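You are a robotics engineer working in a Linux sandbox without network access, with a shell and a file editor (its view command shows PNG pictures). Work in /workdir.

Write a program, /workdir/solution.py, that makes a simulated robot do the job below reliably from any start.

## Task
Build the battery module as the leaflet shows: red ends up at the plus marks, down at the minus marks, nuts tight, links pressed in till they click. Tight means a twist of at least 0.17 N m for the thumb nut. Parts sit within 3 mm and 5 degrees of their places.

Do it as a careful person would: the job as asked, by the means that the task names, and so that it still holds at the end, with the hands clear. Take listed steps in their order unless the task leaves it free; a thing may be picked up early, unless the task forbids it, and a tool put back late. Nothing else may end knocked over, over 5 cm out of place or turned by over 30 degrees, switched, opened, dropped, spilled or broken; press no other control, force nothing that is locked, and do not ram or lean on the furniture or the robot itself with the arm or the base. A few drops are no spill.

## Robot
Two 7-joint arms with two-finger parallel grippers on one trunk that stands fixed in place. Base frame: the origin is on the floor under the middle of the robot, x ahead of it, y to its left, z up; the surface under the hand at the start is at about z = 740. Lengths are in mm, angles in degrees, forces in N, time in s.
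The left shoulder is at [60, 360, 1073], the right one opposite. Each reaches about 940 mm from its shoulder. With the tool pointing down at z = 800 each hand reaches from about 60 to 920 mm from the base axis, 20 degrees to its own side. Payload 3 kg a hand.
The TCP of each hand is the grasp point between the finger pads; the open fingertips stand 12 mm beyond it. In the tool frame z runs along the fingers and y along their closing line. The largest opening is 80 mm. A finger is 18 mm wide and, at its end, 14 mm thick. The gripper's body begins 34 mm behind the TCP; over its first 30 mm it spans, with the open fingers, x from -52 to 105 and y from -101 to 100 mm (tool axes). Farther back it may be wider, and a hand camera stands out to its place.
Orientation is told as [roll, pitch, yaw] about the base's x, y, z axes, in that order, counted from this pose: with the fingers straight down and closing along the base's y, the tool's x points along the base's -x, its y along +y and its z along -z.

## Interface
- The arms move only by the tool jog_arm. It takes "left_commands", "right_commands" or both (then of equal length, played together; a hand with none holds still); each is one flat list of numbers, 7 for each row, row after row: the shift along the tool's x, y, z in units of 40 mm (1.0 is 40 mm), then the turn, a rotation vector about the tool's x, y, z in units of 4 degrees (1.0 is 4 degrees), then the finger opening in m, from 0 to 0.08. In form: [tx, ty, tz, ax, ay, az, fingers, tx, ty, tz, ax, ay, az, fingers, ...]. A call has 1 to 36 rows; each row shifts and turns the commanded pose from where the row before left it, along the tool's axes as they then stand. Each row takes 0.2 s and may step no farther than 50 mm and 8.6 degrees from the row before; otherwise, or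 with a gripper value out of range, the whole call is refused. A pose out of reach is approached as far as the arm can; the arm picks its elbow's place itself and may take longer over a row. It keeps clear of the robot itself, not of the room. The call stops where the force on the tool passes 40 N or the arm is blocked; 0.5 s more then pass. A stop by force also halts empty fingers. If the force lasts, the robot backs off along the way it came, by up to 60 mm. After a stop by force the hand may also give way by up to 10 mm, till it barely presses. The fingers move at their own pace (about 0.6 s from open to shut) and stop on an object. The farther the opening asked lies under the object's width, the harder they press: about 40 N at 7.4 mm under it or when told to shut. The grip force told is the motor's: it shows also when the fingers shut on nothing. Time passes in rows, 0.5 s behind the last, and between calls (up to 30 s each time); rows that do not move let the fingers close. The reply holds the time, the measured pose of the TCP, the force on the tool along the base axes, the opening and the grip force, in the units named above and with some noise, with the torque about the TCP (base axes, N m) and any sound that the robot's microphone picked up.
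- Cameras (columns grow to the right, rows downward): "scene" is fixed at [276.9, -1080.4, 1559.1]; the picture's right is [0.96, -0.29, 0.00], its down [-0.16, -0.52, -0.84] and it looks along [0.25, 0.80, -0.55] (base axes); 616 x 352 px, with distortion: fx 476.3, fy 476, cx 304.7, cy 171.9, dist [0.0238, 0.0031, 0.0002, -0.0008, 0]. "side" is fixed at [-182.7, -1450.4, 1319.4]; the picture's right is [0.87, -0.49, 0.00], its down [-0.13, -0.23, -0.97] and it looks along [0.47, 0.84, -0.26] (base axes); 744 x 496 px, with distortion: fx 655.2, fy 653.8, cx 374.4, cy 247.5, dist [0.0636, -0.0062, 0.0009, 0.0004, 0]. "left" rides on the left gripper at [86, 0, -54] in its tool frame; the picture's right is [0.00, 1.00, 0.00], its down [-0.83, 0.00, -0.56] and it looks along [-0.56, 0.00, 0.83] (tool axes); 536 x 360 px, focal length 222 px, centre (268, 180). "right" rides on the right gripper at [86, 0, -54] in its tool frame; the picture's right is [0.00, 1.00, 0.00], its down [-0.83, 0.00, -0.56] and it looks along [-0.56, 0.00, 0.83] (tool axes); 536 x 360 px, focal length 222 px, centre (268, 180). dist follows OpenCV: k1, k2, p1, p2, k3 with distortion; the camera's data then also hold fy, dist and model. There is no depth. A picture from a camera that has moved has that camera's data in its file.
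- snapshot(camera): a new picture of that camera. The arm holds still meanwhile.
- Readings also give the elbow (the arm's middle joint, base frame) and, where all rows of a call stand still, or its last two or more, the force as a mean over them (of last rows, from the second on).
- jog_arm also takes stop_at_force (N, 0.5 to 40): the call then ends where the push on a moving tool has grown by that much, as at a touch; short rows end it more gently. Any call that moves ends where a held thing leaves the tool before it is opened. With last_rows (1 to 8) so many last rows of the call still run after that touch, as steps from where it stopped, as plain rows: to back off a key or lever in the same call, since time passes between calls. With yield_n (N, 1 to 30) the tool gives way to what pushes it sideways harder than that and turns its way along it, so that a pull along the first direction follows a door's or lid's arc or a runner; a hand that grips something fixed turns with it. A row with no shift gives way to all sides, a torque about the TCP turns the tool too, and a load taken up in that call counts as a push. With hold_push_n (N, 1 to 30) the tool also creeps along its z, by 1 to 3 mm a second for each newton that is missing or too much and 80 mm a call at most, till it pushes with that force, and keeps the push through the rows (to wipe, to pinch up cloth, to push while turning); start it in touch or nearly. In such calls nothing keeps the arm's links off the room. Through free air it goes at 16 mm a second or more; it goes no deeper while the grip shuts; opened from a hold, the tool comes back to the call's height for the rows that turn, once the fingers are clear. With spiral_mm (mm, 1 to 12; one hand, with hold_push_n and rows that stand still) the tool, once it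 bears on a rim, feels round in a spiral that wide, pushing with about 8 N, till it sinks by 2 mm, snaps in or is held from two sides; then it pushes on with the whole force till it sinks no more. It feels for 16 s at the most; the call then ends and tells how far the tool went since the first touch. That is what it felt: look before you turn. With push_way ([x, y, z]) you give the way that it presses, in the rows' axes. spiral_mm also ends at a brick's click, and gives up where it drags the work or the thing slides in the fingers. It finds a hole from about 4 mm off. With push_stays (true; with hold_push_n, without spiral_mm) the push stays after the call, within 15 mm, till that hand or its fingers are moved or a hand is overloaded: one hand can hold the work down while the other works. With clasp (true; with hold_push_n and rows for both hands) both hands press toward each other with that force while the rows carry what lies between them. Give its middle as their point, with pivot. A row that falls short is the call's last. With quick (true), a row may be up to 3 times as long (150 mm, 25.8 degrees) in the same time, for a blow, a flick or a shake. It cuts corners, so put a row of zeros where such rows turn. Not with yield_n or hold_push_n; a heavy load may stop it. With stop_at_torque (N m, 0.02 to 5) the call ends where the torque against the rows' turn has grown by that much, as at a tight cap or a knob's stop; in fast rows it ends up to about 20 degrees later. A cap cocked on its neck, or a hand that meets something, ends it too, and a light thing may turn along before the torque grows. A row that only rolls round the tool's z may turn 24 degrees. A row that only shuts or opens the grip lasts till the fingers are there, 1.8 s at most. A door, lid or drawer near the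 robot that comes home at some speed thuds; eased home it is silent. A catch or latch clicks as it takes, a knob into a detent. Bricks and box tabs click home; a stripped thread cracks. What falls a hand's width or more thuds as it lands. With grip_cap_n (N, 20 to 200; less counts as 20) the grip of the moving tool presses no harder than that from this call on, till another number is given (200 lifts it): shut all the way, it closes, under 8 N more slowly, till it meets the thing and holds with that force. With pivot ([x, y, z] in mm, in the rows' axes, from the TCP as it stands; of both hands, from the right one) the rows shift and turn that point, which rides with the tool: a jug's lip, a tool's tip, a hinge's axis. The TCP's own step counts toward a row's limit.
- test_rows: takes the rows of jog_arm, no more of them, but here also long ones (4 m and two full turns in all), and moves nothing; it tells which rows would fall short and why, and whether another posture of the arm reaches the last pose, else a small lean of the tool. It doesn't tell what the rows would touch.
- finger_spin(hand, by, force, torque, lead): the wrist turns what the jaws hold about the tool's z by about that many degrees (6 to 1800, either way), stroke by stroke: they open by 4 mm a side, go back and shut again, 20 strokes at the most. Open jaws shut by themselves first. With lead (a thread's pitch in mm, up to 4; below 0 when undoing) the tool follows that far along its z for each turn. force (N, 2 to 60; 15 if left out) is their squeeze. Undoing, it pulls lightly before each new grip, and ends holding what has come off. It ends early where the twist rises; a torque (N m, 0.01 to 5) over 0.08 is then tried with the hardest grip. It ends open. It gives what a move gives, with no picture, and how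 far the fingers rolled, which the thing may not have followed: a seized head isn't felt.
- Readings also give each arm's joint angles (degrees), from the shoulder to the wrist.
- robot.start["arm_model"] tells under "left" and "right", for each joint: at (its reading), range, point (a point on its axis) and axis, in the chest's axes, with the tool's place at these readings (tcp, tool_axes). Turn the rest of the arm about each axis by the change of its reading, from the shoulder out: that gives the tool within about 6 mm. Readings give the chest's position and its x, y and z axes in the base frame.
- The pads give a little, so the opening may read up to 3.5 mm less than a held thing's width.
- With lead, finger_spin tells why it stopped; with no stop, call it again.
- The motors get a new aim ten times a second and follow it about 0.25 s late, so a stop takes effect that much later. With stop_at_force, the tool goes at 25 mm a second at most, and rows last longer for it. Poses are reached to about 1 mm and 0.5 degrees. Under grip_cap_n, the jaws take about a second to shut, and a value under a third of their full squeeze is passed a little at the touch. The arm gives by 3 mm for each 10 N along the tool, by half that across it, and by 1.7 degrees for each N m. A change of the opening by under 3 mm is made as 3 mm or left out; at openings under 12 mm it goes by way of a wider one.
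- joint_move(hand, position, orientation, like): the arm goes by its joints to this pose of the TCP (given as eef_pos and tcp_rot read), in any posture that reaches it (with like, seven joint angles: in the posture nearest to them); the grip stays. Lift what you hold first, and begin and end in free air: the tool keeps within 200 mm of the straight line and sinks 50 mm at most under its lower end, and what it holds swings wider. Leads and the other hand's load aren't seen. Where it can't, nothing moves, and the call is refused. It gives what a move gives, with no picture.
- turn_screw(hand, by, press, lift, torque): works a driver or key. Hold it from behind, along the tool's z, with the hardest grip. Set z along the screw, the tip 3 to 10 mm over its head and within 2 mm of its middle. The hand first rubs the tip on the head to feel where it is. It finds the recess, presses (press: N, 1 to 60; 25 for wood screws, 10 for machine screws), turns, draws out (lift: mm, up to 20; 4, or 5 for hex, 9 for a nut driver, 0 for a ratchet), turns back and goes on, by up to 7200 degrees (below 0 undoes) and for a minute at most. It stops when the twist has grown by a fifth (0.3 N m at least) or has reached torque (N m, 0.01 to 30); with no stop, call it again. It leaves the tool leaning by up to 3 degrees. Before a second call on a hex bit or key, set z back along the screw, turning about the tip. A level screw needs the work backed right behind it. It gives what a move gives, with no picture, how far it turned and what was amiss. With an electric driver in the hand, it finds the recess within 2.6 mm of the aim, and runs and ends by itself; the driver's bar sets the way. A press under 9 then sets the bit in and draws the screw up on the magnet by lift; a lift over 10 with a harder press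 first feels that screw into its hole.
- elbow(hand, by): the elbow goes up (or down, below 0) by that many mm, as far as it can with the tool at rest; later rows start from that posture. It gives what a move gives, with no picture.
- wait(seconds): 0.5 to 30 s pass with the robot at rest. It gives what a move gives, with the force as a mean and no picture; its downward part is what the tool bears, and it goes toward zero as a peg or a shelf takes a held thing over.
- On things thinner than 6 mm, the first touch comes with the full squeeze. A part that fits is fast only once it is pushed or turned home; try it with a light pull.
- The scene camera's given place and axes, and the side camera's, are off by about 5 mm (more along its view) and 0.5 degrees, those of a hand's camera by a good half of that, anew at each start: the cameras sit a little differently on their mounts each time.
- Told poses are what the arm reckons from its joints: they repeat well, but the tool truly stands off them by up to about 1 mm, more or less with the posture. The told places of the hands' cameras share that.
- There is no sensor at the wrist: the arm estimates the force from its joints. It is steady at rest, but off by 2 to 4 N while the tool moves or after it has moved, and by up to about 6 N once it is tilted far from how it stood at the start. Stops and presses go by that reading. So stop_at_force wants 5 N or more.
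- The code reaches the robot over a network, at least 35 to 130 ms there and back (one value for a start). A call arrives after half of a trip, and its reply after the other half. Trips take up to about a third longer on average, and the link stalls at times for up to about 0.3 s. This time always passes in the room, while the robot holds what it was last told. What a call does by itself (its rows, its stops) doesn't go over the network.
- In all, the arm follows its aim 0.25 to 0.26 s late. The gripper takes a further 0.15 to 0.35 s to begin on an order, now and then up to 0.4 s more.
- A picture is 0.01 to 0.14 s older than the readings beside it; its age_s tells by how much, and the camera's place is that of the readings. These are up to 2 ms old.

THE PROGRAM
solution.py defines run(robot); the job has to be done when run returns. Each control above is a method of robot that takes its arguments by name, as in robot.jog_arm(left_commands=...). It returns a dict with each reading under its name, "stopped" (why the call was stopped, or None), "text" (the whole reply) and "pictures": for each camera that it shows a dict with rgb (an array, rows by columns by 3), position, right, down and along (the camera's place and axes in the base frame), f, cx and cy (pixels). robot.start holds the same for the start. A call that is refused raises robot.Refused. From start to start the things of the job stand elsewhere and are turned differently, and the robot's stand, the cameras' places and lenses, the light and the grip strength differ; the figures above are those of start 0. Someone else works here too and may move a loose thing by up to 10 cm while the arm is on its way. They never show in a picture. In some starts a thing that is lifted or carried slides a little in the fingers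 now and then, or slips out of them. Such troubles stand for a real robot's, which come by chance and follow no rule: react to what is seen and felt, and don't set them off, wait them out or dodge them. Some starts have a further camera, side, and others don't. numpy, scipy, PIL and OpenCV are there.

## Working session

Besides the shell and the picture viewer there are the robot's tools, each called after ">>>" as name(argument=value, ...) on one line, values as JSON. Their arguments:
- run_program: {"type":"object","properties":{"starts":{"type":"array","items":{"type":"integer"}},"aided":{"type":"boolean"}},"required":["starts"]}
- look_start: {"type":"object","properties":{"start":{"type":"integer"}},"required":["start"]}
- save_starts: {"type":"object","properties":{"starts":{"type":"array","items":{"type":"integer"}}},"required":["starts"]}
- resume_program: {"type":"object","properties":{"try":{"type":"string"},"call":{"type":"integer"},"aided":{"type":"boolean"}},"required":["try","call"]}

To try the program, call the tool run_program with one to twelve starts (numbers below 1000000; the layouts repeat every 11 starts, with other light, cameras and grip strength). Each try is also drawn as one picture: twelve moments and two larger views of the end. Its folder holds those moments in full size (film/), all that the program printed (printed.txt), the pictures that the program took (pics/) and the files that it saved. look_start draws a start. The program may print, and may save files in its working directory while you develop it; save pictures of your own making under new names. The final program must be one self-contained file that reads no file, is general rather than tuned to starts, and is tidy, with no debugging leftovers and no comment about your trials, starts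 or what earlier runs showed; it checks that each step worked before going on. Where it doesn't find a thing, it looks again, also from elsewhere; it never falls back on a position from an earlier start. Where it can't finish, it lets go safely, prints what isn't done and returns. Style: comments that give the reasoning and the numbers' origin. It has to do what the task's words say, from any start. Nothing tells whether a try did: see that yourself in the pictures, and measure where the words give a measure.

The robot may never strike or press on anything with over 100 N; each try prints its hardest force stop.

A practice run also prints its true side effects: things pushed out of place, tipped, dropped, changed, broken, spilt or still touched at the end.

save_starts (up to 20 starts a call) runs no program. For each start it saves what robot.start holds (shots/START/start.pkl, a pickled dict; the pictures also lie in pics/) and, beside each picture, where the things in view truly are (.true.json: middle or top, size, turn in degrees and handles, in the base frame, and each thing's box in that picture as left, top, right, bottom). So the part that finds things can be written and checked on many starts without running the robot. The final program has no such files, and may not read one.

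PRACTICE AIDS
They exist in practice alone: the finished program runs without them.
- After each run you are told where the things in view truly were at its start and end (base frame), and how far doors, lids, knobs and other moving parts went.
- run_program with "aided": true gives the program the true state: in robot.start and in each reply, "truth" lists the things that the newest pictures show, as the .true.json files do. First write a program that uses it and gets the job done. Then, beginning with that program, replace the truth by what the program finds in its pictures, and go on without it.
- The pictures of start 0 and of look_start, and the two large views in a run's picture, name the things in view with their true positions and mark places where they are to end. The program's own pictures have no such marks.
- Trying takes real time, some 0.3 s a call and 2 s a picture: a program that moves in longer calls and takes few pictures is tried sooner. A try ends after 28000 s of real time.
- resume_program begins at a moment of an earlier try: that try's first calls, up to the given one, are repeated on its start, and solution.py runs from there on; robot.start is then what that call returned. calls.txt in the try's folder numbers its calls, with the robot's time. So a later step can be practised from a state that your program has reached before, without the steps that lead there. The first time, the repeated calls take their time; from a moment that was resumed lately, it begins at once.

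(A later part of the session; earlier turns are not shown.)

```bash
cd /workdir; cat src/e_plan.py
```

```text
# ---------------------------------------------------------------- planning

def face(across, along, spacing):
    """Points on a face that the pads press on."""
    return np.array([[x, 0, z] for x in np.arange(-across, across + 0.1, spacing) for z in np.arange(*along, spacing)])


# The ways to take each part: a pose in the part whose y is the closing line, the width,
# and, in that pose, the best places of the TCP (x, z) and the face that is pressed.
# A link is taken by its handle's sides, by its ends or, lying, between handle and peg.
GRIPS = {
    CELL: [(pose(axes=turn(90 * EZ)), 21, [(0, z) for z in (-29, -10, 10, 29)], face(0, (-35, 35), 1)),
           *((pose(axes=turn(way * EX)), 70, [(0, 0)], face(5, (-5, 6), 5)) for way in both(90))],
    NUT: [(pose(axes=turn(90 * EZ)), 24.3, [(0, 8)], face(0, (-2.5, 8.3), 0.8))],
    FRAME: [(pose(), 36, [(x, 0) for x in (0, -30, 30, -60, 60, -100, 100)], face(111, (-6, 7), 3))],
    LINK: [(pose(), 13.2, [(0, 4)], face(18, (-2, 10), 3)),
           (pose(axes=turn(90 * EZ)), 39.4, [(0, 4)], face(6, (-2, 10.5), 2.4)),
           *((pose([x, 0, -0.5], turn(way * EX)), 22, [(0, 0)], face(3, (-3, 4), 2))
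             for x in both(13) for way in both(90))],
}
# The least room that each of hand_boxes needs; the wrist's shape is known only roughly.
MARGINS = np.array([1.5] * 6 + [3] * 5 + [5] * 2)
RELEASE = 9  # the fingers open by this much to let go
FINGERTIPS = np.array([[x, 0, 12] for x in both(9)])
SIDE_VIEW = np.array([[x, 0, z] for xs, _, zs in hand_boxes(0) for x in xs for z in zs])


def squared(axes):
    """The axes without a tilt of up to 5 degrees: the pads square a part as they shut."""
    up = axes[2]
    return axes @ turn(swing(up.round(), up)) if abs(up).max() > 0.996 else axes


def twins(shape, frame):
    """The poses in which a part looks the same; a round one gets its x level first."""
    axes = frame[:3, :3]
    if shape in (CELL, NUT):
        level = unit(np.cross(EZ if abs(axes[2, 2]) < 0.99 else EY, axes[:, 2]))
        axes = np.transpose([level, np.cross(axes[:, 2], level), axes[:, 2]])
    spins = np.arange(0, 360, 15 if shape in (CELL, NUT) else 180)
    return pose(frame[:3, 3], squared(axes) @ turn(spins[:, None] * EZ))


def room(arm, tool, opening, cloud, load=None):
    """How far the hand, with the corners of its load, stays clear of the points and the table,
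    beyond its margins. More than 30 mm is not told apart."""
    boxes, margins = hand_boxes(opening), MARGINS
    if load is not None:
        boxes, margins = np.r_[boxes, [np.c_[load.min(0), load.max(0)]]], np.r_[margins, 1.5]
    lowest = tool[2, 3] + (boxes * tool[2, :3, None]).min(2).sum(1)
    cloud, wrist = cloud[cloud[:, 2] > lowest.min() - 30], arm.wrist(tool)
    round_wrist = size(cloud - wrist).min(initial=wrist[2] - TABLE - 15) - 70  # a ball of about 65 mm radius
    local = (cloud - tool[:3, 3]) @ tool[:3, :3]
    local = local[np.all(abs(local[:, :2]) < 140, 1), None]
    gaps = np.linalg.norm(np.maximum(np.maximum(boxes[..., 0] - local, local - boxes[..., 1]), 0), axis=2)
    return min((gaps - margins).min(initial=30), round_wrist, 6 * (lowest.min() - TABLE - 1))


def shaft_room(arm, tool, opening, cloud):
    """The room on the way straight down to a tool pose."""
    least = np.inf
    for height in (0, 12, 30, 60, 100):
        least = min(least, room(arm, raised(tool, height), opening, cloud))
        if least < 0:
            break
    return least


def grasps(shape, start, end, lean):
    """The grasps (tool poses in the part's frame) that keep the hand 2 mm off the table at
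    both poses of the part, each with its width and cost. The TCP backs away from its best
    place as far as that needs, while enough of the face stays between the pads."""
    for grip, width, places, points in GRIPS[shape]:
        closing = grip[:3, 1]
        if abs(start[2, :3] @ closing) > 0.45 or abs(end[2, :3] @ closing) > 0.07:
            continue
        floors = [(frame[2, :3], frame[2, 3] - TABLE - 2, SIDE_VIEW) for frame in (start, end)]
        if shape is LINK and abs(closing[2]) < 0.5:  # the fingertips stay on the handle, above the wider plate
            floors.insert(0, (EZ, 2.2, FINGERTIPS))
        for x, z in places:
            tools = grip @ pose([x, 0, z], tool_axes(0, np.arange(-180, 180, 3.0)))
            for up, height, corners in floors:
                lack = np.maximum(-height - (carry(tools, corners) @ up).min(1), 0)
                tools[:, :3, 3] += lack[:, None] * (up - (up @ closing) * closing)
            local = carry(np.linalg.inv(tools) @ grip, points)
            bite = np.sum((abs(local[..., 0]) < 8) & (abs(local[..., 2] - 3) < 7.5), 1)
            heights = tools[:, :3, 3] @ (start[2, :3] + end[2, :3])
            costs = 0.8 * np.maximum(12 - bite, 0) + (x / 25) ** 2 - 0.1 * heights * (shape is CELL)
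            leans = [angle(tools[:, :3, 2], -frame[2, :3]) for frame in (start, end)]
            for k in np.flatnonzero((bite >= 4) & (leans[0] < 76) & (leans[1] < lean)):
                yield tools[k], width, costs[k]


def crowding(space):
    return 1.5 * max(6 - space, 0) if space > 0 else np.inf


class Targets:
    """Poses for a part that differ in place and yaw only, each with a cost.
    There the tool may lean by `lean` at most."""

    def __init__(self, poses, costs, lean=76):
        self.poses, self.costs, self.lean = poses, costs, lean

    def rough_costs(self, arm, grasp):
        return self.costs + arm.strain(self.poses @ grasp)

    def best(self, arm, grasp, width, cloud):
        """The cheapest pose at which this grasp has room to open, after its cost."""
        costs, best = self.rough_costs(arm, grasp), (np.inf, None)
        for k in np.argsort(costs):
            if costs[k] < best[0]:
                space = shaft_room(arm, self.poses[k] @ grasp, width + RELEASE, cloud)
                best = min(best, (costs[k] + crowding(space), self.poses[k]), key=first)
        return best


class Move:
    """One arm takes a part with the tool at `pick` and brings it to the pose `target`.
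    With a width of 0 the part is not taken, but dragged. With a skew, the fingers come down
    askew to a lying part, and turn it by that many degrees as they shut."""

    def __init__(self, arm, pick, grasp, width, target=None, skew=0):
        self.arm, self.pick, self.grasp, self.width, self.target = arm, pick, grasp, width, target
        self.skew, self.opening, self.seats = skew, 80, False

    def way(self):
        place = self.target @ self.grasp
        lifted = [raised(self.pick, 90), raised(place, 50)] if self.width else []
        return [raised(self.pick, 60), self.pick, *lifted, place]

    def follow(self, part, cloud):
        """Shift the pick along with the part's renewed pose. Returns whether that was
        a small change which leaves the hand its room."""
        change, self.pick = min(((size(offset(tool, self.pick)), tool)
                                 for tool in twins(part.shape, skewed(part, self.skew)) @ self.grasp), key=first)
        around = np.vstack([cloud, part.cloud()]) if self.width else cloud
        return change < 12 and shaft_room(self.arm, self.pick, self.opening, around) > 0


def skewed(part, skew):
    return nudged(part.pose, [0, 0, 0, 0, 0, skew])


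def rough_moves(arms, part, targets, skew):
    """All moves within the arms' reach, each after the least that it can cost."""
    kinds = {}
    for start in twins(part.shape, skewed(part, skew)):
        kind = tuple(start[2, :3].round(1) + 0.0)  # twins with the same side up share their grasps
        if kind not in kinds:
            kinds[kind] = [(grasp, width, cost, [targets.rough_costs(arm, grasp).min() for arm in arms])
                           for grasp, width, cost in grasps(part.shape, start, targets.poses[0], targets.lean)]
        for k, arm in enumerate(arms) if kinds[kind] else ():
            picks = start @ np.array([grasp for grasp, *_ in kinds[kind]])
            turning = np.linalg.norm(rotvec(picks[:, :3, :3] @ arm.aim[:3, :3].T), axis=1)
            idle = np.linalg.norm(arm.aim[:3, 3] - arm.home[:3, 3]) < 20
            for pick, strain, (grasp, width, cost, ends) in zip(picks, arm.strain(picks) + 0.015 * turning, kinds[kind]):
                if np.isfinite(strain + ends[k]):
                    yield cost + strain + 2 * idle + ends[k], Move(arm, pick, grasp, width, skew=skew)


def best_move(arms, part, targets, cloud, possible, skew=0):
    """The cheapest move that has room at both ends and passes the test `possible`.
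    Room is costly to work out, so that is done only while a move may yet be the best."""
    if skew and cKDTree(cloud).query(carry(skewed(part, skew), part.shape.cloud))[0].min() < 1:
        return None
    queue, ready, ends = sorted(rough_moves(arms, part, targets, skew), key=first, reverse=True), [], {}
    around = np.vstack([cloud, part.cloud()])
    while queue or ready:
        if ready and (not queue or ready[-1][0] <= queue[-1][0]):
            move = ready.pop()[1]
            if possible(move):
                return move
            for others in (queue, ready):  # its near neighbours would fail alike
                others[:] = [pair for pair in others if pair[1].arm is not move.arm
                             or np.linalg.norm(rotvec(pair[1].pick[:3, :3] @ move.pick[:3, :3].T)) > 16]
            continue
        cost, move = queue.pop()
        openings = np.minimum(move.width + 0.55 * abs(skew) + np.array([16, 10]), 80)  # askew, it spans more
        space, move.opening = max((shaft_room(move.arm, move.pick, opening, around), opening) for opening in openings)
        if space > 0:
            key = move.arm, move.grasp.tobytes()
            if key not in ends:
                ends[key] = targets.best(move.arm, move.grasp, move.width, cloud)
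            end_cost, move.target = ends[key]
            if move.target is not None:
                cost += crowding(space) + end_cost - targets.rough_costs(move.arm, move.grasp).min()
                ready = sorted(ready + [(cost, move)], key=first, reverse=True)
    return None


def drags(arms, part, cloud):
    """Moves that slide a flat part over the table under one fingertip of the open hand, the
    shortest first. The part runs straight when it is pressed at its middle or its leading end."""
    points, length = part.cloud(), unit(part.pose[:3, 2 if part.shape is CELL else 0] * [1, 1, 0])
    top = points[:, 2].max()
    low = cKDTree(cloud[(cloud[:, 2] > TABLE + 1) & (cloud[:, 2] < top + 5), :2])
    clear = min(6, low.query(points[:, :2])[0].min() - 1)
    yaws, pitches, fingers = np.reshape(np.meshgrid(range(0, 360, 15), range(-30, 46, 6), both(46)), (3, -1))
    axes = tool_axes(yaws, pitches)
    tips = np.einsum("nij,jn->ni", axes, [-9 * np.sign(pitches), fingers, np.full(len(axes), 12)])  # the lowest edge
    presses = []
    for arm, end in itertools.product(arms, (0, -1, 1)):
        tools = pose([*(part.place + 0.55 * end * part.shape.lever * length)[:2], top] - tips, axes)
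        presses += [(strain + crowding(room(arm, tool, 80, cloud)), arm, end, tool)
                    for strain, tool in zip(arm.strain(tools), tools) if strain < np.inf]
    presses = sorted((press for press in presses if press[0] < np.inf), key=first)[:100]
    for far, way in itertools.product((30, 50, 80, 120, 180), range(0, 360, 180 if part.shape is CELL else 30)):
        shift = far * turn(way * EZ) @ length
        steps = np.linspace(0, 1, far // 10 + 1)[:, None] * shift
        if on_table(part.place + shift, 100) and low.query((points + steps[:, None])[..., :2])[0].min() > clear:
            for _, arm, end, tool in presses:
                if (not end or end * length @ shift > 0.8 * far) and arm.strain(pose(shift) @ tool) < np.inf and all(
                        shaft_room(arm, pose(step) @ tool, 80, cloud) > 0 for step in [*steps[::-2], steps[0]]):
                    start = twins(part.shape, part.pose)[0]
                    yield Move(arm, tool, np.linalg.inv(start) @ tool, 0, pose(shift) @ start)
                    break


class Relief:
    """How high a hand must pass over the table, to keep 14 mm or more from all that stands there.
    The map has squares of 10 mm, and each takes the greatest height within two of them."""

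    def __init__(self, arm, opening, cloud):
        heights = np.full((200, 200), TABLE)
        np.maximum.at(heights, self.squares(cloud), cloud[:, 2])
        self.heights = 14 + cv2.dilate(heights, np.uint8(np.hypot(*np.mgrid[-2:3, -2:3]) < 2.5))
        boxes = list(hand_boxes(opening))
        if arm.part:
            boxes.append(bounds(carry(np.linalg.inv(arm.grasp), arm.part.shape.corners)))
        self.arm, self.hand = arm, np.vstack([lattice(box, 22) for box in boxes])
        ball = lattice([both(WRIST)] * 3, 20)
        self.ball = ball[abs(size(ball) - WRIST + 10) < 10]

    @staticmethod
    def squares(points):
        return tuple(np.clip(points[..., k] / 10 + shift, 0, 199).astype(int) for k, shift in enumerate((0, 100)))

    def lack(self, tools):
        """By how much each tool pose must rise."""
        points = np.hstack([carry(tools, self.hand), self.arm.wrist(tools)[:, None] + self.ball])
        return np.maximum(self.heights[self.squares(points)] - points[..., 2], 0).max(1)


def route(arm, end, opening, cloud):
    """A free way to a tool pose: straight up, along a line or a bow, and straight down. The empty
    hand takes the shortest. A load is carried low, as by a careful person, and so rather round a
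    tall thing than over it: the higher a part falls from, the farther it rolls."""
    relief, start, best = Relief(arm, opening, cloud), arm.aim, (np.inf, None)
    bows = [far * turn(way * EZ)[0] for far in (30, 60, 100, 150, 220) for way in range(0, 360, 30)]
    for bow in [np.zeros(3)] + bows:
        tools = np.array([start] + arm.between(start, end, 25, 8, bow))
        needed = tools[:, 2, 3] + relief.lack(tools)
        # Each height is reached a step early, on a slope of 45 degrees, for the arm cuts corners.
        steps = np.arange(len(tools))
        heights = np.max(needed - 25 * np.maximum(abs(steps - steps[:, None]) - 1, 0), 1)
        tools[:, 2, 3] = np.where(needed > tools[:, 2, 3], heights, np.maximum(heights - 25, tools[:, 2, 3]))
        way = np.array([start, *tools, end])
        lengths, over = size(np.diff(way[:, :3, 3], axis=0)), (way[1:, 2, 3] + way[:-1, 2, 3]) / 2 - TABLE
        cost = lengths @ (over / 100) ** (2 if arm.part else 0)
        if heights.max() < 1080 and (not bow.any() or np.isfinite(arm.strain(tools[1:-1])).all()):
            best = min(best, (cost, way), key=first)
            if not arm.part and not bow.any() and heights.max() < TABLE + 200:
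                break
    if best[1] is None:
        raise Trouble("no free way for the hand")
    return [b for a, b in zip(best[1], best[1][1:]) if not np.allclose(a, b)] or [end]
```

```bash
cd /workdir; cat src/f_job.py
```

```text
# ---------------------------------------------------------------- the job

# Where each hand camera looks from (x, y to its own side, z, yaw, pitch), well above the
# cells and short of the leaflet. The second set looks behind what hid a part from the first.
LOOKOUTS = [[(520, 350, 1000, 0, 22), (760, 330, 980, 0, 10), (660, 90, 980, 0, 10), (500, 150, 1000, 0, 10)],
            [(420, 120, 980, 0, 20), (640, 150, 930, -70, 0), (700, 260, 930, 60, 0), (600, 470, 980, 0, 15)]]
# How far the tool may lean while it seats a part. A nut is spun about the tool's axis.
SEATING_LEAN = {CELL: 31, FRAME: 22, NUT: 2, LINK: 22}
TWIST = 0.26  # N m asked of the wrist: half as much again as the 0.17 that counts as tight


class Goal:
    """A part's seat in the holder. Coming down, it first meets something `entry` mm higher."""

    def __init__(self, name, shape, frame, entry):
        self.name, self.shape, self.pose, self.entry = name, shape, frame, entry

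    def height(self, frame):
        return frame[2, 3] - self.pose[2, 3]

    def seats(self):
        """The poses in which a part may have come to rest on its way in."""
        return raised(self.pose, np.arange(0, self.entry - 2, 3.5))

    def guides(self, frame):
        """Whether a part with this pose has entered its seat, if not all the way."""
        level = raised(frame, -self.height(frame))
        return apart(self.shape, level, self.pose) < 5 and -4 < self.height(frame) < self.entry - 3


class Job:
    def __init__(self, robot):
        self.robot = robot
        self.arms = [Arm(robot, side) for side in ("left", "right")]
        self.holder, self.goals = None, []
        self.scenery, self.built, self.loose = [], [], []  # leaflet and racks; parts in place; the others

    def things(self, but=None):
        return [t for t in [self.holder] + self.scenery + self.built + self.loose if t and t is not but]

    def cloud(self, but=None):
        wall = self.holder.place + WALL if self.holder else WALL[:0]
        return np.vstack([wall] + [thing.cloud() for thing in self.things(but)])

    def park(self, but=None):
        for arm in self.arms:
            if arm is not but and size(arm.miss(arm.home)) > 20:
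                arm.lift_elbow()
                arm.go(*route(arm, arm.home, arm.width, self.cloud()))
                arm.unwind()

    def travel(self, arm, end, opening=None):
        """Bring a hand to a pose through free air; the other one leaves the work first."""
        self.park(but=arm)
        arm.lift_elbow()
        way = route(arm, end, max(arm.width, opening or 0), self.cloud())
        if len(way) > 1 and opening is not None:  # the fingers open only once they are up
            arm.reach(way.pop(0))
        arm.reach(*way, opening=opening, rest=1)
        if arm.contorted and angle(end[:3, 2], -EZ) > 40:
            raise Trouble("the wrist would hang too low")

    # ---- looking

    def pictures(self, lookouts):
        views = []
        for arm in sorted(self.arms, key=lambda a: a.aim[2, 3]):
            for x, y, z, yaw, pitch in lookouts:
                self.travel(arm, pose([x, y * arm.sign, z], tool_axes(yaw * arm.sign, pitch)), 80)
                views.append(arm.look())
        return views

    def learn_holder(self):
        """Find the holder and the leaflet, and calibrate both hands. Returns the pictures."""
        views = [View(self.robot.start["pictures"][arm.side], arm) for arm in self.arms]
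        for lookouts in LOOKOUTS:
            views += self.pictures(lookouts)
            for arm in self.arms:
                arm.mount = mount_from_pads([view for view in views if view.arm is arm][:2])
            for view in views:
                view.cover([])
            found = find(holder_shape(), views) + find(LEAFLET, views)
            if len(found) == 2 and plus_marks(views, found[0]).sum() == 3:
                break
        else:
            raise Trouble("the holder with its marks and the leaflet are not found")
        holder = self.holder = found[0]
        holder.pose[:3, :3] = squared(holder.pose[:3, :3])
        self.scenery = found[1:]
        plus = plus_marks(views, holder)
        holder.shape = holder_shape(np.where(plus, "red", "white"))
        seen = []
        for arm in self.arms[::-1]:
            close = []
            for yaw in (0, 75, -75):
                place = [*holder.place[:2] + [-25, 45 * arm.sign], TABLE + 145]
                self.travel(arm, pose(place, tool_axes(yaw * arm.sign)), 80)
                close.append(arm.look())
            own = [view for view in views if view.arm is arm]
            for view in own:
                view.cover([])
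            seen.append((arm, close, calibrate(arm, own + close, holder)))
        middle = np.mean([frame for _, _, frame in seen], 0)
        holder.pose = pose([*middle[:2, 3], TABLE], Rotation.from_matrix(middle[:3, :3]).as_matrix())
        for arm, close, frame in seen:
            arm.correct(holder.place - frame[:3, 3], close)
            log('calib', arm.side, arm.mount, arm.bias, arm.lead, holder.place)  #DEV
        self.list_goals(plus)
        return views + [close[0] for _, close, _ in seen]

    def list_goals(self, plus):
        """The leaflet's steps, in order. Heights are of each part's middle over the table."""
        def goal(name, shape, x, z, entry, axes=UPRIGHT):
            return Goal(name, shape, self.holder.pose @ pose([x, 0, z], axes), entry)

        self.goals = [goal(f"cell {6 - k}", CELL, SLOTS[k], 49, 17, UPRIGHT if plus[k] else INVERTED)
                      for k in sorted(range(6), key=lambda k: (not plus[k], -k))]
        self.goals.append(goal("top frame", FRAME, 0, 83.2, 32))
        self.goals += [goal(f"{side} thumb nut", NUT, x, 98.8, 17) for side, x in zip(("right", "left"), STUDS)]
        self.goals += [goal(f"link {k}-{k + 1}", LINK, x, 96.2, 6) for k, x in ((1, 52), (3, 0), (5, -52))]

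    def search(self, views, least=0.5):
        """Find all that is not built in yet; returns whether every part is accounted for."""
        self.scenery = [thing for thing in self.scenery if thing.shape is LEAFLET]
        self.loose = []
        for view in views:
            view.cover(self.things())
        for shape in (FRAME, RACK, CELL, RACK, LINK, NUT):  # racks and cells hide each other
            if shape is RACK:
                self.scenery += find(RACK, views, 3 - len(self.scenery))
            else:
                left = [goal for goal in self.goals if goal.shape is shape]
                self.loose += find(shape, views, len(left), left[0].seats() if self.goals[0] in left else (), least)
        LOGSURVEY(self, views)  #DEV
        return len(self.loose + self.built) == sum(PARTS.values())

    def survey(self, views=()):
        views = list(views)
        for lookouts in LOOKOUTS[bool(views):]:
            if views and self.search(views, 0.62):
                return
            views += self.pictures(lookouts)
        self.search(views)

    def look_closely(self, arm, part):
        """Renew a part's pose from a picture; someone may have moved it meanwhile."""
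        view = arm.look(self.things(part))
        quality, frame = renewed(part.shape, view, part.pose)
        LOGLOOK('close', view, part, quality, frame)  #DEV
        if quality < 0.55:
            found = find(part.shape, [view])
            if found:
                frame = found[0].pose
            elif quality < 0.35 or apart(part.shape, frame, part.pose) > 8:  # glare alone may halve the quality
                raise Trouble(f"the {part.shape.name} is not where it was")
            LOGLOOK('refound', view, part, quality, frame)  #DEV
        part.pose = frame

    def look_at_load(self, arm):
        """Renew the grasp from a picture. The pads leave the part free to slide in their
        plane and to turn about their closing line, but no more. A link shows the camera
        only its end, which tells too little; its seat is found by feel."""
        if arm.part.shape is LINK:
            return
        view, part = arm.look(self.things()), arm.part
        expected = view.tool @ np.linalg.inv(arm.grasp)
        share, frame = refine(part.shape, [view], expected, [2, 0.2, 2, 0.3, 3, 0.3], (10, 6, 3, 2, 2), view.tool)
        LOGLOAD(view, part, share, expected, frame)  #DEV
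        if share > 0.4 and np.abs(carry(frame - expected, part.shape.corners)).max() > 2.5:
            arm.grasp = np.linalg.inv(frame) @ view.tool

    # ---- planning

    def spots(self, part, goal, axes, height):
        """Targets on free table before the holder. Near is good, and so is a place from
        which an arm can go on to the goal."""
        grid = self.holder.place + [[x, y, height] for x in range(-290, 0, 40) for y in range(-400, 401, 40)]
        free = cKDTree(self.cloud(part)[:, :2]).query(grid[:, :2])[0] - part.shape.lever
        onward = np.min([arm.strain(pose(grid, DOWN)) + arm.strain(pose(goal.pose[:3, 3], DOWN)).clip(max=30)
                         for arm in self.arms], 0)
        costs = (onward + 0.2 * np.maximum(60 - free, 0)
                 + 0.01 * sum(np.linalg.norm(grid - place, axis=1) for place in (part.place, goal.pose[:3, 3])))
        best = np.argsort(np.where(free > 15, costs, 1000 - free))[:24]
        yaws = turn(np.arange(0, 360, 30)[:, None] * EZ) @ squared(axes)
        return Targets(pose(grid[best, None], yaws).reshape(-1, 4, 4), np.repeat(costs[best], len(yaws)))

    def stages(self, part, frame):
        """Where a part with this pose may be brought, the most helpful first, each after its
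        rank: the seat, then the table, by how far the part would still have to be turned over."""
        shape = part.shape
        goal = next(goal for goal in self.goals if goal.shape is shape)
        up = goal.pose[:3, 2]
        if goal is self.goals[0] and angle(frame[:3, 2], up) < 8:
            seats = twins(shape, goal.pose)
            yield -1, Targets(seats, np.zeros(len(seats)), SEATING_LEAN[shape])
        if shape in (NUT, LINK) and goal.guides(frame):
            return  # it may be fast already, so it must not be pulled
        rests = {round(angle(axes[:, 2], up) / 90): (axes, height) for axes, height, _ in shape.rests}
        for rank, (axes, height) in sorted(rests.items(), key=first):
            if rank == 1 and shape in (NUT, LINK) and frame[2, 2] < -0.7:
                # So low over the table the hand cannot turn it a full quarter; it tips over the last 8 degrees.
                axes, height = turn(98 * EX), height + 1
            for spin in (0, 180) if rank == 1 else (0,):
                yield rank, self.spots(part, goal, axes @ turn(spin * EZ), height)

    def plan(self, part):
        """The next move for a part, if there is one. A stop on the table must open the way to
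        a better stage; failing that, any stop will do, and failing that, a drag."""
        cloud = self.cloud(part)

        def in_reach(move):
            self.park(but=move.arm)
            return move.arm.reaches(move.way())

        def leads_on(move, rank=np.inf):
            there = Thing(part.shape, settled(part.shape, move.target))
            better = list(itertools.takewhile(lambda stage: stage[0] < rank, self.stages(part, there.pose)))
            return not better or any(best_move(self.arms, there, targets, cloud, bool) for _, targets in better)

        fallback = None
        for rank, targets in self.stages(part, part.pose):
            for _ in range(8):
                move = best_move(self.arms, part, targets, cloud, in_reach)
                if not move:
                    break
                move.seats = rank < 0
                if move.seats or leads_on(move, rank):
                    return move
                fallback = fallback or move
                targets.costs[[apart(LINK, move.target, other) < 45 and angle(move.target[:3, 0], other[:3, 0]) < 40
                               for other in targets.poses]] = np.inf
        if fallback or part.cloud()[:, 2].max() > TABLE + 32:
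            return fallback
        for skew, (rank, targets) in itertools.product((12, -12, 24, -24, 36, -36), self.stages(part, part.pose)):
            move = rank >= 0 and part.shape is not NUT and best_move(self.arms, part, targets, cloud, in_reach, skew)
            if move:
                return move
        return next((move for move in drags(self.arms, part, cloud) if leads_on(move) and in_reach(move)), None)

    def choose(self, goal):
        """The part to move next, with its move. First come those that have strayed onto the
        holder, and, while the module is low, those that it would wall in against the leaflet.
        Then of the goal's kind the one that needs the least turning over and is nearest."""
        def local(points):
            return carry(np.linalg.inv(self.holder.pose), points)[..., :2]

        def behind(part):
            along, across = local(part.place[None])[0]
            return across < -40 and abs(along) < 200

        def effort(part):
            turns = round(angle(part.pose[:3, 2], goal.pose[:3, 2]) / 90)
            fallen = part.shape is CELL and turns == 1  # every cell built in makes it harder to get at
            return not fallen, turns, not behind(part), size(part.place - goal.pose[:3, 3])

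        strayed = [part for part in self.loose if np.all(abs(local(part.cloud())) < [111, 18], 1).any()]
        walled = [part for part in self.loose if goal.shape is CELL and part.shape is not CELL and behind(part)]
        suited = sorted((part for part in self.loose if part.shape is goal.shape), key=effort)
        for part in strayed + walled + suited:
            move = self.plan(part)
            if move:
                return part, move
        raise Trouble(f"no {goal.shape.name} " + ("can be taken" if suited else "is found"))

    # ---- moving parts

    def approach(self, part, move):
        """Look at the part from just above the grasp. Returns the move, or the one that replaces
        it, once the part is seen to lie as that move expects."""
        for _ in range(5):
            LOGMOVE(move, part, move.seats)  #DEV
            self.travel(move.arm, raised(move.pick, 45), move.opening)
            self.look_closely(move.arm, part)
            if move.follow(part, self.cloud(part)):
                return move
            move = self.plan(part)
            if not move:
                break
        raise Trouble(f"no sure grasp is found for the {part.shape.name}")

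    def drag(self, part, move):
        """The pads grip better than the table does, so a part that they press on follows them."""
        arm = move.arm
        arm.reach(raised(move.pick, 45), opening=move.opening)
        arm.reach(raised(move.pick, 8), stop_at_force=10)
        arm.go(raised(move.pick, -3), stop_at_force=6, step=2)
        arm.push(8)
        start = arm.aim
        arm.push(8, pose(move.target[:3, 3] - part.place) @ start, step=8)
        part.pose = pose((arm.aim - start)[:3, 3] * [1, 1, 0]) @ part.pose
        arm.reach(raised(arm.aim, 45))

    def take(self, part, move):
        arm = move.arm
        arm.reach(raised(move.pick, 45), opening=move.opening)
        arm.reach(raised(move.pick, 20), stop_at_force=10)
        arm.reach(move.pick, stop_at_force=10, step=5)
        arm.go(opening=0, rest=2)
        if abs(arm.width - move.width) > 4.5:
            arm.go(opening=max(move.opening, arm.width + RELEASE), rest=3)
            raise Trouble(f"the fingers missed the {part.shape.name}")
        # Closing has drawn the part to the middle between the pads, and square with them.
        grasp = move.grasp @ np.linalg.inv(move.pick) @ arm.tool
        closing = move.grasp[:3, 1]
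        arm.part, arm.grasp = part, pose(grasp[:3, 3] - ((grasp - move.grasp)[:3, 3] @ closing) * closing,
                                         turn(swing(grasp[:3, 1], closing)) @ grasp[:3, :3])
        self.loose.remove(part)

    def let_go(self, arm, frame):
        """Open the fingers a little and rise, leaving the part at this pose."""
        part, arm.part = arm.part, None
        part.pose = frame
        self.loose.append(part)
        arm.go(opening=arm.width + RELEASE, rest=3)
        arm.reach(raised(arm.aim, 20), step=10)
        arm.reach(raised(arm.aim, 25), rest=1)
        return part

    def set_down(self, arm, target):
        self.travel(arm, raised(target @ arm.grasp, 40))
        self.look_at_load(arm)
        tool = target @ arm.grasp
        if not arm.go(raised(tool, 8), stop_at_force=10):
            arm.go(raised(tool, -1), stop_at_force=6, step=2)
        self.let_go(arm, settled(arm.part.shape, target))

    def fit_in(self, arm, goal, seat):
        """Lower the held part into its seat, feeling for the way in if it meets a rim."""
        arm.clicked = False
        if not goal.guides(arm.load):
            self.travel(arm, raised(seat @ arm.grasp, goal.entry + 14))
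            self.look_at_load(arm)
            for height in (10, 6, 3):  # each step takes out half of what friction left over
                if arm.go(raised(seat @ arm.grasp, goal.entry + height), rest=1, stop_at_force=10):
                    break
        arm.go(raised(arm.aim, -goal.height(arm.load) - 3), stop_at_force=8, step=3)
        LOGFIT('fit_in', arm, goal, seat @ arm.grasp)  #DEV
        if goal.height(arm.load) > (9 if goal.shape is NUT else 2.2):  # a nut's thread begins 7 mm up
            arm.push(10, spiral_mm=4)
            LOGFIT('spiral', arm, goal, seat @ arm.grasp)  #DEV
        if goal.height(arm.load) > goal.entry - 3 and goal.shape is not LINK:  # for a link, the click tells
            raise Trouble("the way in is not found")

    def tighten(self, arm, goal):
        """Spin the nut down its thread (1 mm pitch, some 6 turns) and twist it tight."""
        part, arm.part = arm.part, None
        part.pose = goal.pose
        self.loose.append(part)
        for spins in range(7):
            stopped = arm.call("finger_spin", hand=arm.side, by=750, force=25, torque=TWIST, lead=1.0)
            arm.aim, arm.opening = arm.tool, arm.width
            log('  spun', arm.tool[:3, 3], arm.wrist_angles(arm.tool)[1])  #DEV
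            # The tool sinks faster than the nut; it must not come to rub on the frame.
            place = [*goal.pose[:2, 3], max(arm.aim[2, 3], goal.pose[2, 3] + 8.5)]
            arm.reach(pose(place, tool_axes(arm.wrist_angles(arm.aim)[1])))
            if (stopped or spins >= 2) and self.twist(arm):
                break
        else:
            raise Trouble("the nut does not get tight")
        arm.reach(raised(arm.aim, 40))
        return part

    def twist(self, arm):
        """Turn the nut with the hardest grip; returns whether it withstood the twist three times.
        The wrist's estimate is off by up to 0.15 N m, so once is not proof; and weak pads
        slip at about this twist, so not every turn reaches it."""
        start, held = pose(arm.aim[:3, 3], tool_axes(arm.middle_yaw(arm.aim) + 30)), 0
        for _ in range(6):
            arm.reach(start)
            arm.go(opening=0, rest=2)
            stopped = arm.go(start @ pose(axes=turn(45 * EZ)), twist=3, stop_at_torque=TWIST + 0.05)
            held += bool(stopped)
            log('  twist', bool(stopped), '%.1f' % angle(arm.tool[:3, 0], start[:3, 0]), arm.reply[arm.side + '_finger_force'])  #DEV
            arm.go(opening=36, rest=2)
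            if held == 3:
                return True
        return False

    def press(self, arm, goal):
        """Push the link ever harder until it clicks. Push fits take 30 N at most, so one that
        stays silent under that, though it is down, has clicked before."""
        for force in (14, 21, 26, 30):
            if not arm.clicked:
                arm.push(force)
                log('  pushed', force, 'left %.2f' % goal.height(arm.load), arm.clicked)  #DEV
        arm.push(3)  # takes the aim back up, which the push has drawn far down
        if not arm.clicked and goal.height(arm.load) > 1.5:
            raise Trouble("the link does not click")
        self.let_go(arm, goal.pose)

    def check(self, arm, part, goal):
        """Make sure in a picture that the part has stayed in its seat, and is all the way down."""
        view = arm.look(self.things(part))
        quality, frame = max((judge(part.shape, [view], seat, SEATED) for seat in goal.seats()), key=first)
        LOGLOOK('check', view, Thing(part.shape, goal.pose), quality, frame)  #DEV
        miss = (frame - goal.pose)[:3, 3] * [1, 1, part.shape is not LINK]  # a link's click tells its height better
        if quality < 0.5 or size(miss) > 3.5:
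            raise Trouble(f"the {part.shape.name} is not seen down in its seat")
        self.loose.remove(part)
        self.built.append(part)

    def fill(self, goal):
        for _ in range(12):
            MARK()  #DEV
            if any(arm.contorted for arm in self.arms):
                self.park()
            part, move = self.choose(goal)
            move = self.approach(part, move)
            if not move.width:
                self.drag(part, move)
                continue
            self.take(part, move)
            arm = move.arm
            if not move.seats:
                self.set_down(arm, move.target)
                continue
            self.fit_in(arm, goal, move.target)
            MARK()  #DEV
            if goal.shape is NUT:
                self.tighten(arm, goal)
            elif goal.shape is LINK:
                self.press(arm, goal)
            else:
                self.let_go(arm, goal.pose)
            return self.check(arm, part, goal)
        raise Trouble("no part can be brought there")

    def withdraw(self):
        """Put down what a hand still holds, and take both hands out of the work."""
        for arm in self.arms:
            if arm.part:
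                arm.reach(raised(arm.aim, 30))
                arm.part.pose = arm.load
                options = [targets for rank, targets in self.stages(arm.part, arm.load) if rank >= 0]
                cost, target = min((targets.best(arm, arm.grasp, arm.width, self.cloud()) for targets in options), key=first)
                if target is None:  # no way of resting suits this grasp, so it is put down as it hangs
                    target = pose(options[0].poses[0, :3, 3], arm.load[:3, :3])
                    target = raised(target, TABLE - carry(target, arm.part.shape.corners)[:, 2].min())
                self.set_down(arm, target)
            elif arm.opening < arm.width - 2:  # shut on a part that stays where it is
                arm.go(opening=arm.width + RELEASE, rest=3)
        self.park()

    def work(self):
        """Go through the goals in order; after a trouble, look at everything anew."""
        troubles = 0
        while self.goals:
            try:
                if troubles:
                    self.withdraw()
                    self.survey()
                self.fill(self.goals[0])
                self.goals.pop(0)
                troubles = 0
                for arm in self.arms:
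                    arm.mishaps.clear()
            except Trouble as trouble:
                print(f"{self.goals[0].name}: {trouble}")
                log('TROUBLE', trouble)  #DEV
                for arm in self.arms:
                    arm.mishaps.append(arm.aim)
                troubles += 1
                if troubles == 10:
                    raise Trouble("ten tries have failed")


def run(robot):
    job = Job(robot)
    try:
        job.survey(job.learn_holder())
        job.work()
        print("The battery module is built.")
    except Trouble as trouble:
        print(f"Giving up: {trouble}. Not done:", ", ".join(goal.name for goal in job.goals) or "everything")
    for _ in range(2):
        try:
            return job.withdraw()
        except Trouble as trouble:
            print("The hands are not clear:", trouble)
```

```bash
cd /workdir; cat src/b_shapes.py; cat w/tail_drop.py; diff src_022/e_plan.py src/e_plan.py | tail -90
```

```text
# ---------------------------------------------------------------- shapes
# All sizes were measured in close pictures of the hand cameras.

class Prism:
    """A convex outline in x and y, drawn out along z, in one colour class.
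    With `facing` it is a flat print (a mark, a hole's mouth) seen from +z or -z only."""

    def __init__(self, outline, z, colour=None, facing=0):
        self.outline, self.z = np.array(outline, float), z
        self.colour, self.facing = colour, facing
        self.corners = np.array([[*point, height] for height in z for point in self.outline])
        self.sides = np.roll(self.outline, -1, 0) - self.outline
        outward = np.c_[self.sides[:, 1], -self.sides[:, 0], 0 * self.sides[:, 0]]
        outward /= np.linalg.norm(outward, axis=1)[:, None]
        self.normals = np.vstack([outward, EZ, -EZ])
        self.levels = np.r_[np.sum(outward[:, :2] * self.outline, 1), z[1], -z[0]]

    def outside(self, points):
        return (points @ self.normals.T - self.levels).max(-1)

    def skin(self, spacing):
        """Points spread over the surface, each with its normal (rows of six)."""
        def spread(low, high, least=1):
            count = max(least, round((high - low) / spacing))
            return low + (np.arange(count) + 0.5) * (high - low) / count

        rows = []
        if not self.facing:
            ends = np.cumsum(np.linalg.norm(self.sides, axis=1))
            for way in spread(0, ends[-1], 6):
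                i = np.searchsorted(ends, way)
                point = self.outline[i] + self.sides[i] * (1 - (ends[i] - way) / np.linalg.norm(self.sides[i]))
                rows += [[*point, z, *self.normals[i]] for z in spread(*self.z)]
        low, high = self.outline.min(0), self.outline.max(0)
        for x, y in itertools.product(spread(low[0], high[0], 2), spread(low[1], high[1], 2)):
            if self.outside(np.array([x, y, np.mean(self.z)])) <= 0:
                rows += [[x, y, self.z[way > 0], 0, 0, way] for way in (-1, 1) if way != -self.facing]
        return np.array(rows)


def block(x, y, z, colour=None, facing=0):
    return Prism([(x[0], y[0]), (x[1], y[0]), (x[1], y[1]), (x[0], y[1])], z, colour, facing)


def rod(x, radius, z, colour=None, facing=0):
    around = np.radians(np.arange(0, 360, 15))
    return Prism(np.c_[x + radius * np.cos(around), radius * np.sin(around)], z, colour, facing)


def both(half):
    return -half, half


def at(z):
    """The z range of a flat print."""
    return z - 0.06, z + 0.06


class Shape:
    """A kind of thing: its prisms, the colour to look for first, and the ways it can rest
    on the table (axes, the height of its origin, and a malus for how rare that is)."""

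    def __init__(self, name, prisms, seed=None, rests=(), spacing=8):
        self.name, self.prisms, self.seed, self.rests = name, prisms, seed, rests
        self.solids = [prism for prism in prisms if not prism.facing]
        self.corners = np.vstack([prism.corners for prism in self.solids])
        probes, colours = [], []
        for prism in prisms:
            skin = prism.skin(spacing)
            for other in prisms:
                if other is not prism:
                    skin = skin[other.outside(skin[:, :3] + 0.03 * skin[:, 3:]) > 0]
            if prism.colour:
                probes += list(skin)
                colours += [prism.colour] * len(skin)
        self.probes, self.colours = np.array(probes), np.array(colours)
        self.anchors = self.probes[np.isin(self.colours, (seed, "mark", "warm")), :3]
        self.area = np.prod(np.sort(np.ptp(self.corners, axis=0))[1:])
        self.lever = np.linalg.norm(self.corners, axis=1).max()
        self.cloud = np.vstack([np.r_[prism.corners, prism.skin(8)[:, :3]]
                                for prism in self.solids if prism.colour != "table"])


class Thing:
    def __init__(self, shape, frame):
        self.shape, self.pose = shape, frame

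    @property
    def place(self):
        return self.pose[:3, 3]

    def cloud(self):
        return carry(self.pose, self.shape.cloud)


UPRIGHT, ON_SIDE, ON_END, INVERTED = np.eye(3), turn(90 * EX), turn(90 * EY), turn(180 * EX)
SLOTS = 26.0 * np.arange(-2.5, 3)  # pockets and frame holes, along the holder
STUDS = both(98.0)

# The cell's z points to its red end.
CELL = Shape("cell", [
    rod(0, 10.4, (-34.2, 22.5), "teal"), rod(0, 10.8, (22.5, 33), "red"),
    rod(0, 9.5, (-35, -34.2)), rod(0, 10.5, (33, 35)),
    rod(0, 9.05, at(35), "red", 1), rod(0, 8.45, at(-35), "pale", -1),
], "teal", [(UPRIGHT, 35, 0), (INVERTED, 40, 0), (INVERTED, 35, 0.02), (ON_SIDE, 10.5, 0.02)], spacing=10)
FRAME = Shape("top frame", [
    block(both(111), both(18), both(7.3)),
    *(block(both(111), both(18), at(7.28 * way), "pale", way) for way in both(1)),
    *(rod(x, 6.35, at(7.3), "hole", 1) for x in SLOTS),
    *(rod(x, 10.9, at(-7.3), "hole", -1) for x in SLOTS),
    *(rod(x, 4.7, at(7.3 * way), "hole", way) for x in STUDS for way in both(1)),
], "pale", [(UPRIGHT, 7.3, 0), (INVERTED, 7.3, 0.02), (ON_END, 111, 0.05)], spacing=13)
NUT = Shape("thumb nut", [rod(0, 12.15, (-2.8, 8.3), "dark"), rod(0, 6.6, (-8.3, -2.8), "dark")],
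            "dark", [(UPRIGHT, 8.3, 0), (ON_SIDE, 12.15, 0.05), (INVERTED, 8.3, 0.05)], spacing=6)
# On its side a link lies on the edges of its plate and its handle, 3 degrees past level.
LINK = Shape("link", [
    block(both(19.7), both(6.6), (-3, 10.5), "warm"), block(both(21.7), both(8.2), (-5.7, -3), "warm"),
    *(rod(x, 4.5, (-11.5, -5.7), "warm") for x in both(13)),
], "orange", [(turn(93 * EX), 7.6, 0), (UPRIGHT, 11.5, 0.02), (INVERTED, 10.5, 0.05)], spacing=6)
RACK = Shape("rack", [
    block(both(65), both(20), (0, 24), "pale"), *(rod(x, 12.5, at(24), None, 1) for x in (-42, 0, 42)),
], "pale", [(UPRIGHT, 0, 0)], spacing=14)
# The leaflet (421 x 301, leaning back by 30 degrees) has z along its lower edge and y up.
# The strip of table before it tells it from a larger sheet farther off.
LEAFLET = Shape("leaflet", [
    Prism([(0, 3), (4, 1), (154, 262), (150, 264)], both(210.5), "pale"),
    block((4, 190), (0, 2), both(210.5), "pale"), block((-30, -4), (-0.1, 0), both(210.5), "table"),
], "pale", [(ON_SIDE, 0, 0)], spacing=45)
# The holder is bolted 400 mm behind the table's front edge and 730 mm or more from the wall on the left.
WALL = np.array([[x, 730, z] for x in range(-400, 400, 25) for z in range(0, 500, 25)])
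PARTS = {CELL: 6, FRAME: 1, NUT: 2, LINK: 3}
PAD = [8.45, 9.3, 10.1, -8.4, 7.94, -5.1]


def holder_shape(colours=("mark",) * 6):
    """The holder, x along the row of pockets, with its marks on the +y side."""
    return Shape("holder", [
        block(both(124), both(44.5), (0, 8), "pale"), block(both(111), both(18), (8, 31), "dark"),
        *(block((x - 10, x + 10), (22, 40), at(8.3), colour, 1) for x, colour in zip(SLOTS, colours)),
        *(rod(x, 7, (31, 73.5)) for x in STUDS), *(rod(x, 3, (73.5, 107.5)) for x in STUDS),
    ], "red", [(UPRIGHT, 0, 0)], spacing=20)


def hand_boxes(opening):
    """Fingers (tip, middle, root), palm, camera and wrist as boxes in the tool frame."""
    gap = opening / 2
    fingers = [(both(9.5), (gap, gap + 13), (-5, 12)), (both(9.5), (gap + 5, gap + 19), (-14, -5)),
               (both(10.5), (gap + 7, gap + 25), (-34, -14))]
    fingers += [(x, (-y[1], -y[0]), z) for x, y, z in fingers]
    body = [(both(27), both(101), (-50, -34)), (both(32), both(102), (-100, -50)),
            ((-53, 30), both(24), (-100, -46)), ((30, 97), both(24), (-110, -46)),
            ((97, 106), both(24), (-110, -55)), (both(38), both(98), (-155, -100)),
            (both(46), both(46), (-290, -100))]
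    return np.array(fingers + body, float)


# ==== DEV stress test: let go of the load in mid-carry, to exercise the recovery
LIMIT = 2500
_go = Arm.go
_G = [None]; _DROPS = [0]
_P = {'cell': 0.25, 'top frame': 0.5, 'thumb nut': 0.4, 'link': 0.2}
def _drop_go(self, *way, opening=None, step=45, twist=8, rest=0, **options):
    if _G[0] is None: _G[0] = np.random.default_rng(int(self.robot.start['pictures']['left']['rgb'].sum()))
    g = _G[0]
    if self.part and len(way) > 1 and not options and _DROPS[0] < 7 and g.random() < _P[self.part.shape.name]:
        poses = []
        for start, end in zip((self.aim,) + way, way):
            poses += [start] * bool(poses) + self.between(start, end, step, twist)
        poses = poses[:36]
        if len(poses) > 6:
            k = int(g.integers(2, len(poses) - 3)); poses = poses[:k + 3]
            rows = self.rows(poses); r = rows[self.side + '_commands']
            for i in range(k, len(poses)): r[7 * i + 6] = min(0.08, (self.width + 14) / 1000)
            self.call('jog_arm', **rows); self.aim = self.tool; self.opening = self.width
            name, self.part = self.part.shape.name, None; _DROPS[0] += 1
            log('DROPPED', name, self.tool[:3, 3].round(), short(self.reply)[:150])
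            raise Trouble(f'the {name} was let go for the test')
    return _go(self, *way, opening=opening, step=step, twist=twist, rest=rest, **options)
Arm.go = _drop_go
13c13,14
<     CELL: [(pose(axes=turn(90 * EZ)), 21, [(0, z) for z in (-29, -10, 10, 29)], face(0, (-35, 35), 1))],
---
>     CELL: [(pose(axes=turn(90 * EZ)), 21, [(0, z) for z in (-29, -10, 10, 29)], face(0, (-35, 35), 1)),
>            *((pose(axes=turn(way * EX)), 70, [(0, 0)], face(5, (-5, 6), 5)) for way in both(90))],
179c180
<         openings = move.width + 0.55 * abs(skew) + np.array([16, 10])  # askew, it spans that much more
---
>         openings = np.minimum(move.width + 0.55 * abs(skew) + np.array([16, 10]), 80)  # askew, it spans more
219a221,245
> class Relief:
>     """How high a hand must pass over the table, to keep 14 mm or more from all that stands there.
>     The map has squares of 10 mm, and each takes the greatest height within two of them."""
> 
>     def __init__(self, arm, opening, cloud):
>         heights = np.full((200, 200), TABLE)
>         np.maximum.at(heights, self.squares(cloud), cloud[:, 2])
>         self.heights = 14 + cv2.dilate(heights, np.uint8(np.hypot(*np.mgrid[-2:3, -2:3]) < 2.5))
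>         boxes = list(hand_boxes(opening))
>         if arm.part:
>             boxes.append(bounds(carry(np.linalg.inv(arm.grasp), arm.part.shape.corners)))
>         self.arm, self.hand = arm, np.vstack([lattice(box, 22) for box in boxes])
>         ball = lattice([both(WRIST)] * 3, 20)
>         self.ball = ball[abs(size(ball) - WRIST + 10) < 10]
> 
>     @staticmethod
>     def squares(points):
>         return tuple(np.clip(points[..., k] / 10 + shift, 0, 199).astype(int) for k, shift in enumerate((0, 100)))
> 
>     def lack(self, tools):
>         """By how much each tool pose must rise."""
>         points = np.hstack([carry(tools, self.hand), self.arm.wrist(tools)[:, None] + self.ball])
>         return np.maximum(self.heights[self.squares(points)] - points[..., 2], 0).max(1)
> 
> 
221,232c247,268
<     """The lowest free way to a tool pose: straight up, across, straight down. Where the
<     leaflet is in the way of that, the hand draws back toward the robot to turn."""
<     load = carry(np.linalg.inv(arm.grasp), arm.part.shape.corners) if arm.part else None
<     for limit in (np.inf, 620, 500):
<         for height in np.arange(TABLE + 60, 1060, 20):
<             way = list(raised(np.array([arm.aim, end]), np.maximum(height - np.r_[arm.aim[2, 3], end[2, 3]], 0)))
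<             way[1:1] = [nudged(p, [min(limit - p[0, 3], 0), 0, 0, 0, 0, 0]) for p in way if limit < np.inf]
<             poses = [p for a, b in zip(way, way[1:]) for p in arm.between(a, b, 20, 10)]
<             if all(room(arm, p, opening, cloud, load) > 14 for p in way[:1] + poses[::-1]):
<                 way = [arm.aim] + way + [end]
<                 return [b for a, b in zip(way, way[1:]) if not np.allclose(a, b)] or [end]
<     raise Trouble("no free way for the hand")
---
>     """A free way to a tool pose: straight up, along a line or a bow, and straight down. The empty
>     hand takes the shortest. A load is carried low, as by a careful person, and so rather round a
>     tall thing than over it: the higher a part falls from, the farther it rolls."""
>     relief, start, best = Relief(arm, opening, cloud), arm.aim, (np.inf, None)
>     bows = [far * turn(way * EZ)[0] for far in (30, 60, 100, 150, 220) for way in range(0, 360, 30)]
>     for bow in [np.zeros(3)] + bows:
>         tools = np.array([start] + arm.between(start, end, 25, 8, bow))
>         needed = tools[:, 2, 3] + relief.lack(tools)
>         # Each height is reached a step early, on a slope of 45 degrees, for the arm cuts corners.
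>         steps = np.arange(len(tools))
>         heights = np.max(needed - 25 * np.maximum(abs(steps - steps[:, None]) - 1, 0), 1)
>         tools[:, 2, 3] = np.where(needed > tools[:, 2, 3], heights, np.maximum(heights - 25, tools[:, 2, 3]))
>         way = np.array([start, *tools, end])
>         lengths, over = size(np.diff(way[:, :3, 3], axis=0)), (way[1:, 2, 3] + way[:-1, 2, 3]) / 2 - TABLE
>         cost = lengths @ (over / 100) ** (2 if arm.part else 0)
>         if heights.max() < 1080 and (not bow.any() or np.isfinite(arm.strain(tools[1:-1])).all()):
>             best = min(best, (cost, way), key=first)
>             if not arm.part and not bow.any() and heights.max() < TABLE + 200:
>                 break
>     if best[1] is None:
>         raise Trouble("no free way for the hand")
>     return [b for a, b in zip(best[1], best[1][1:]) if not np.allclose(a, b)] or [end]
```

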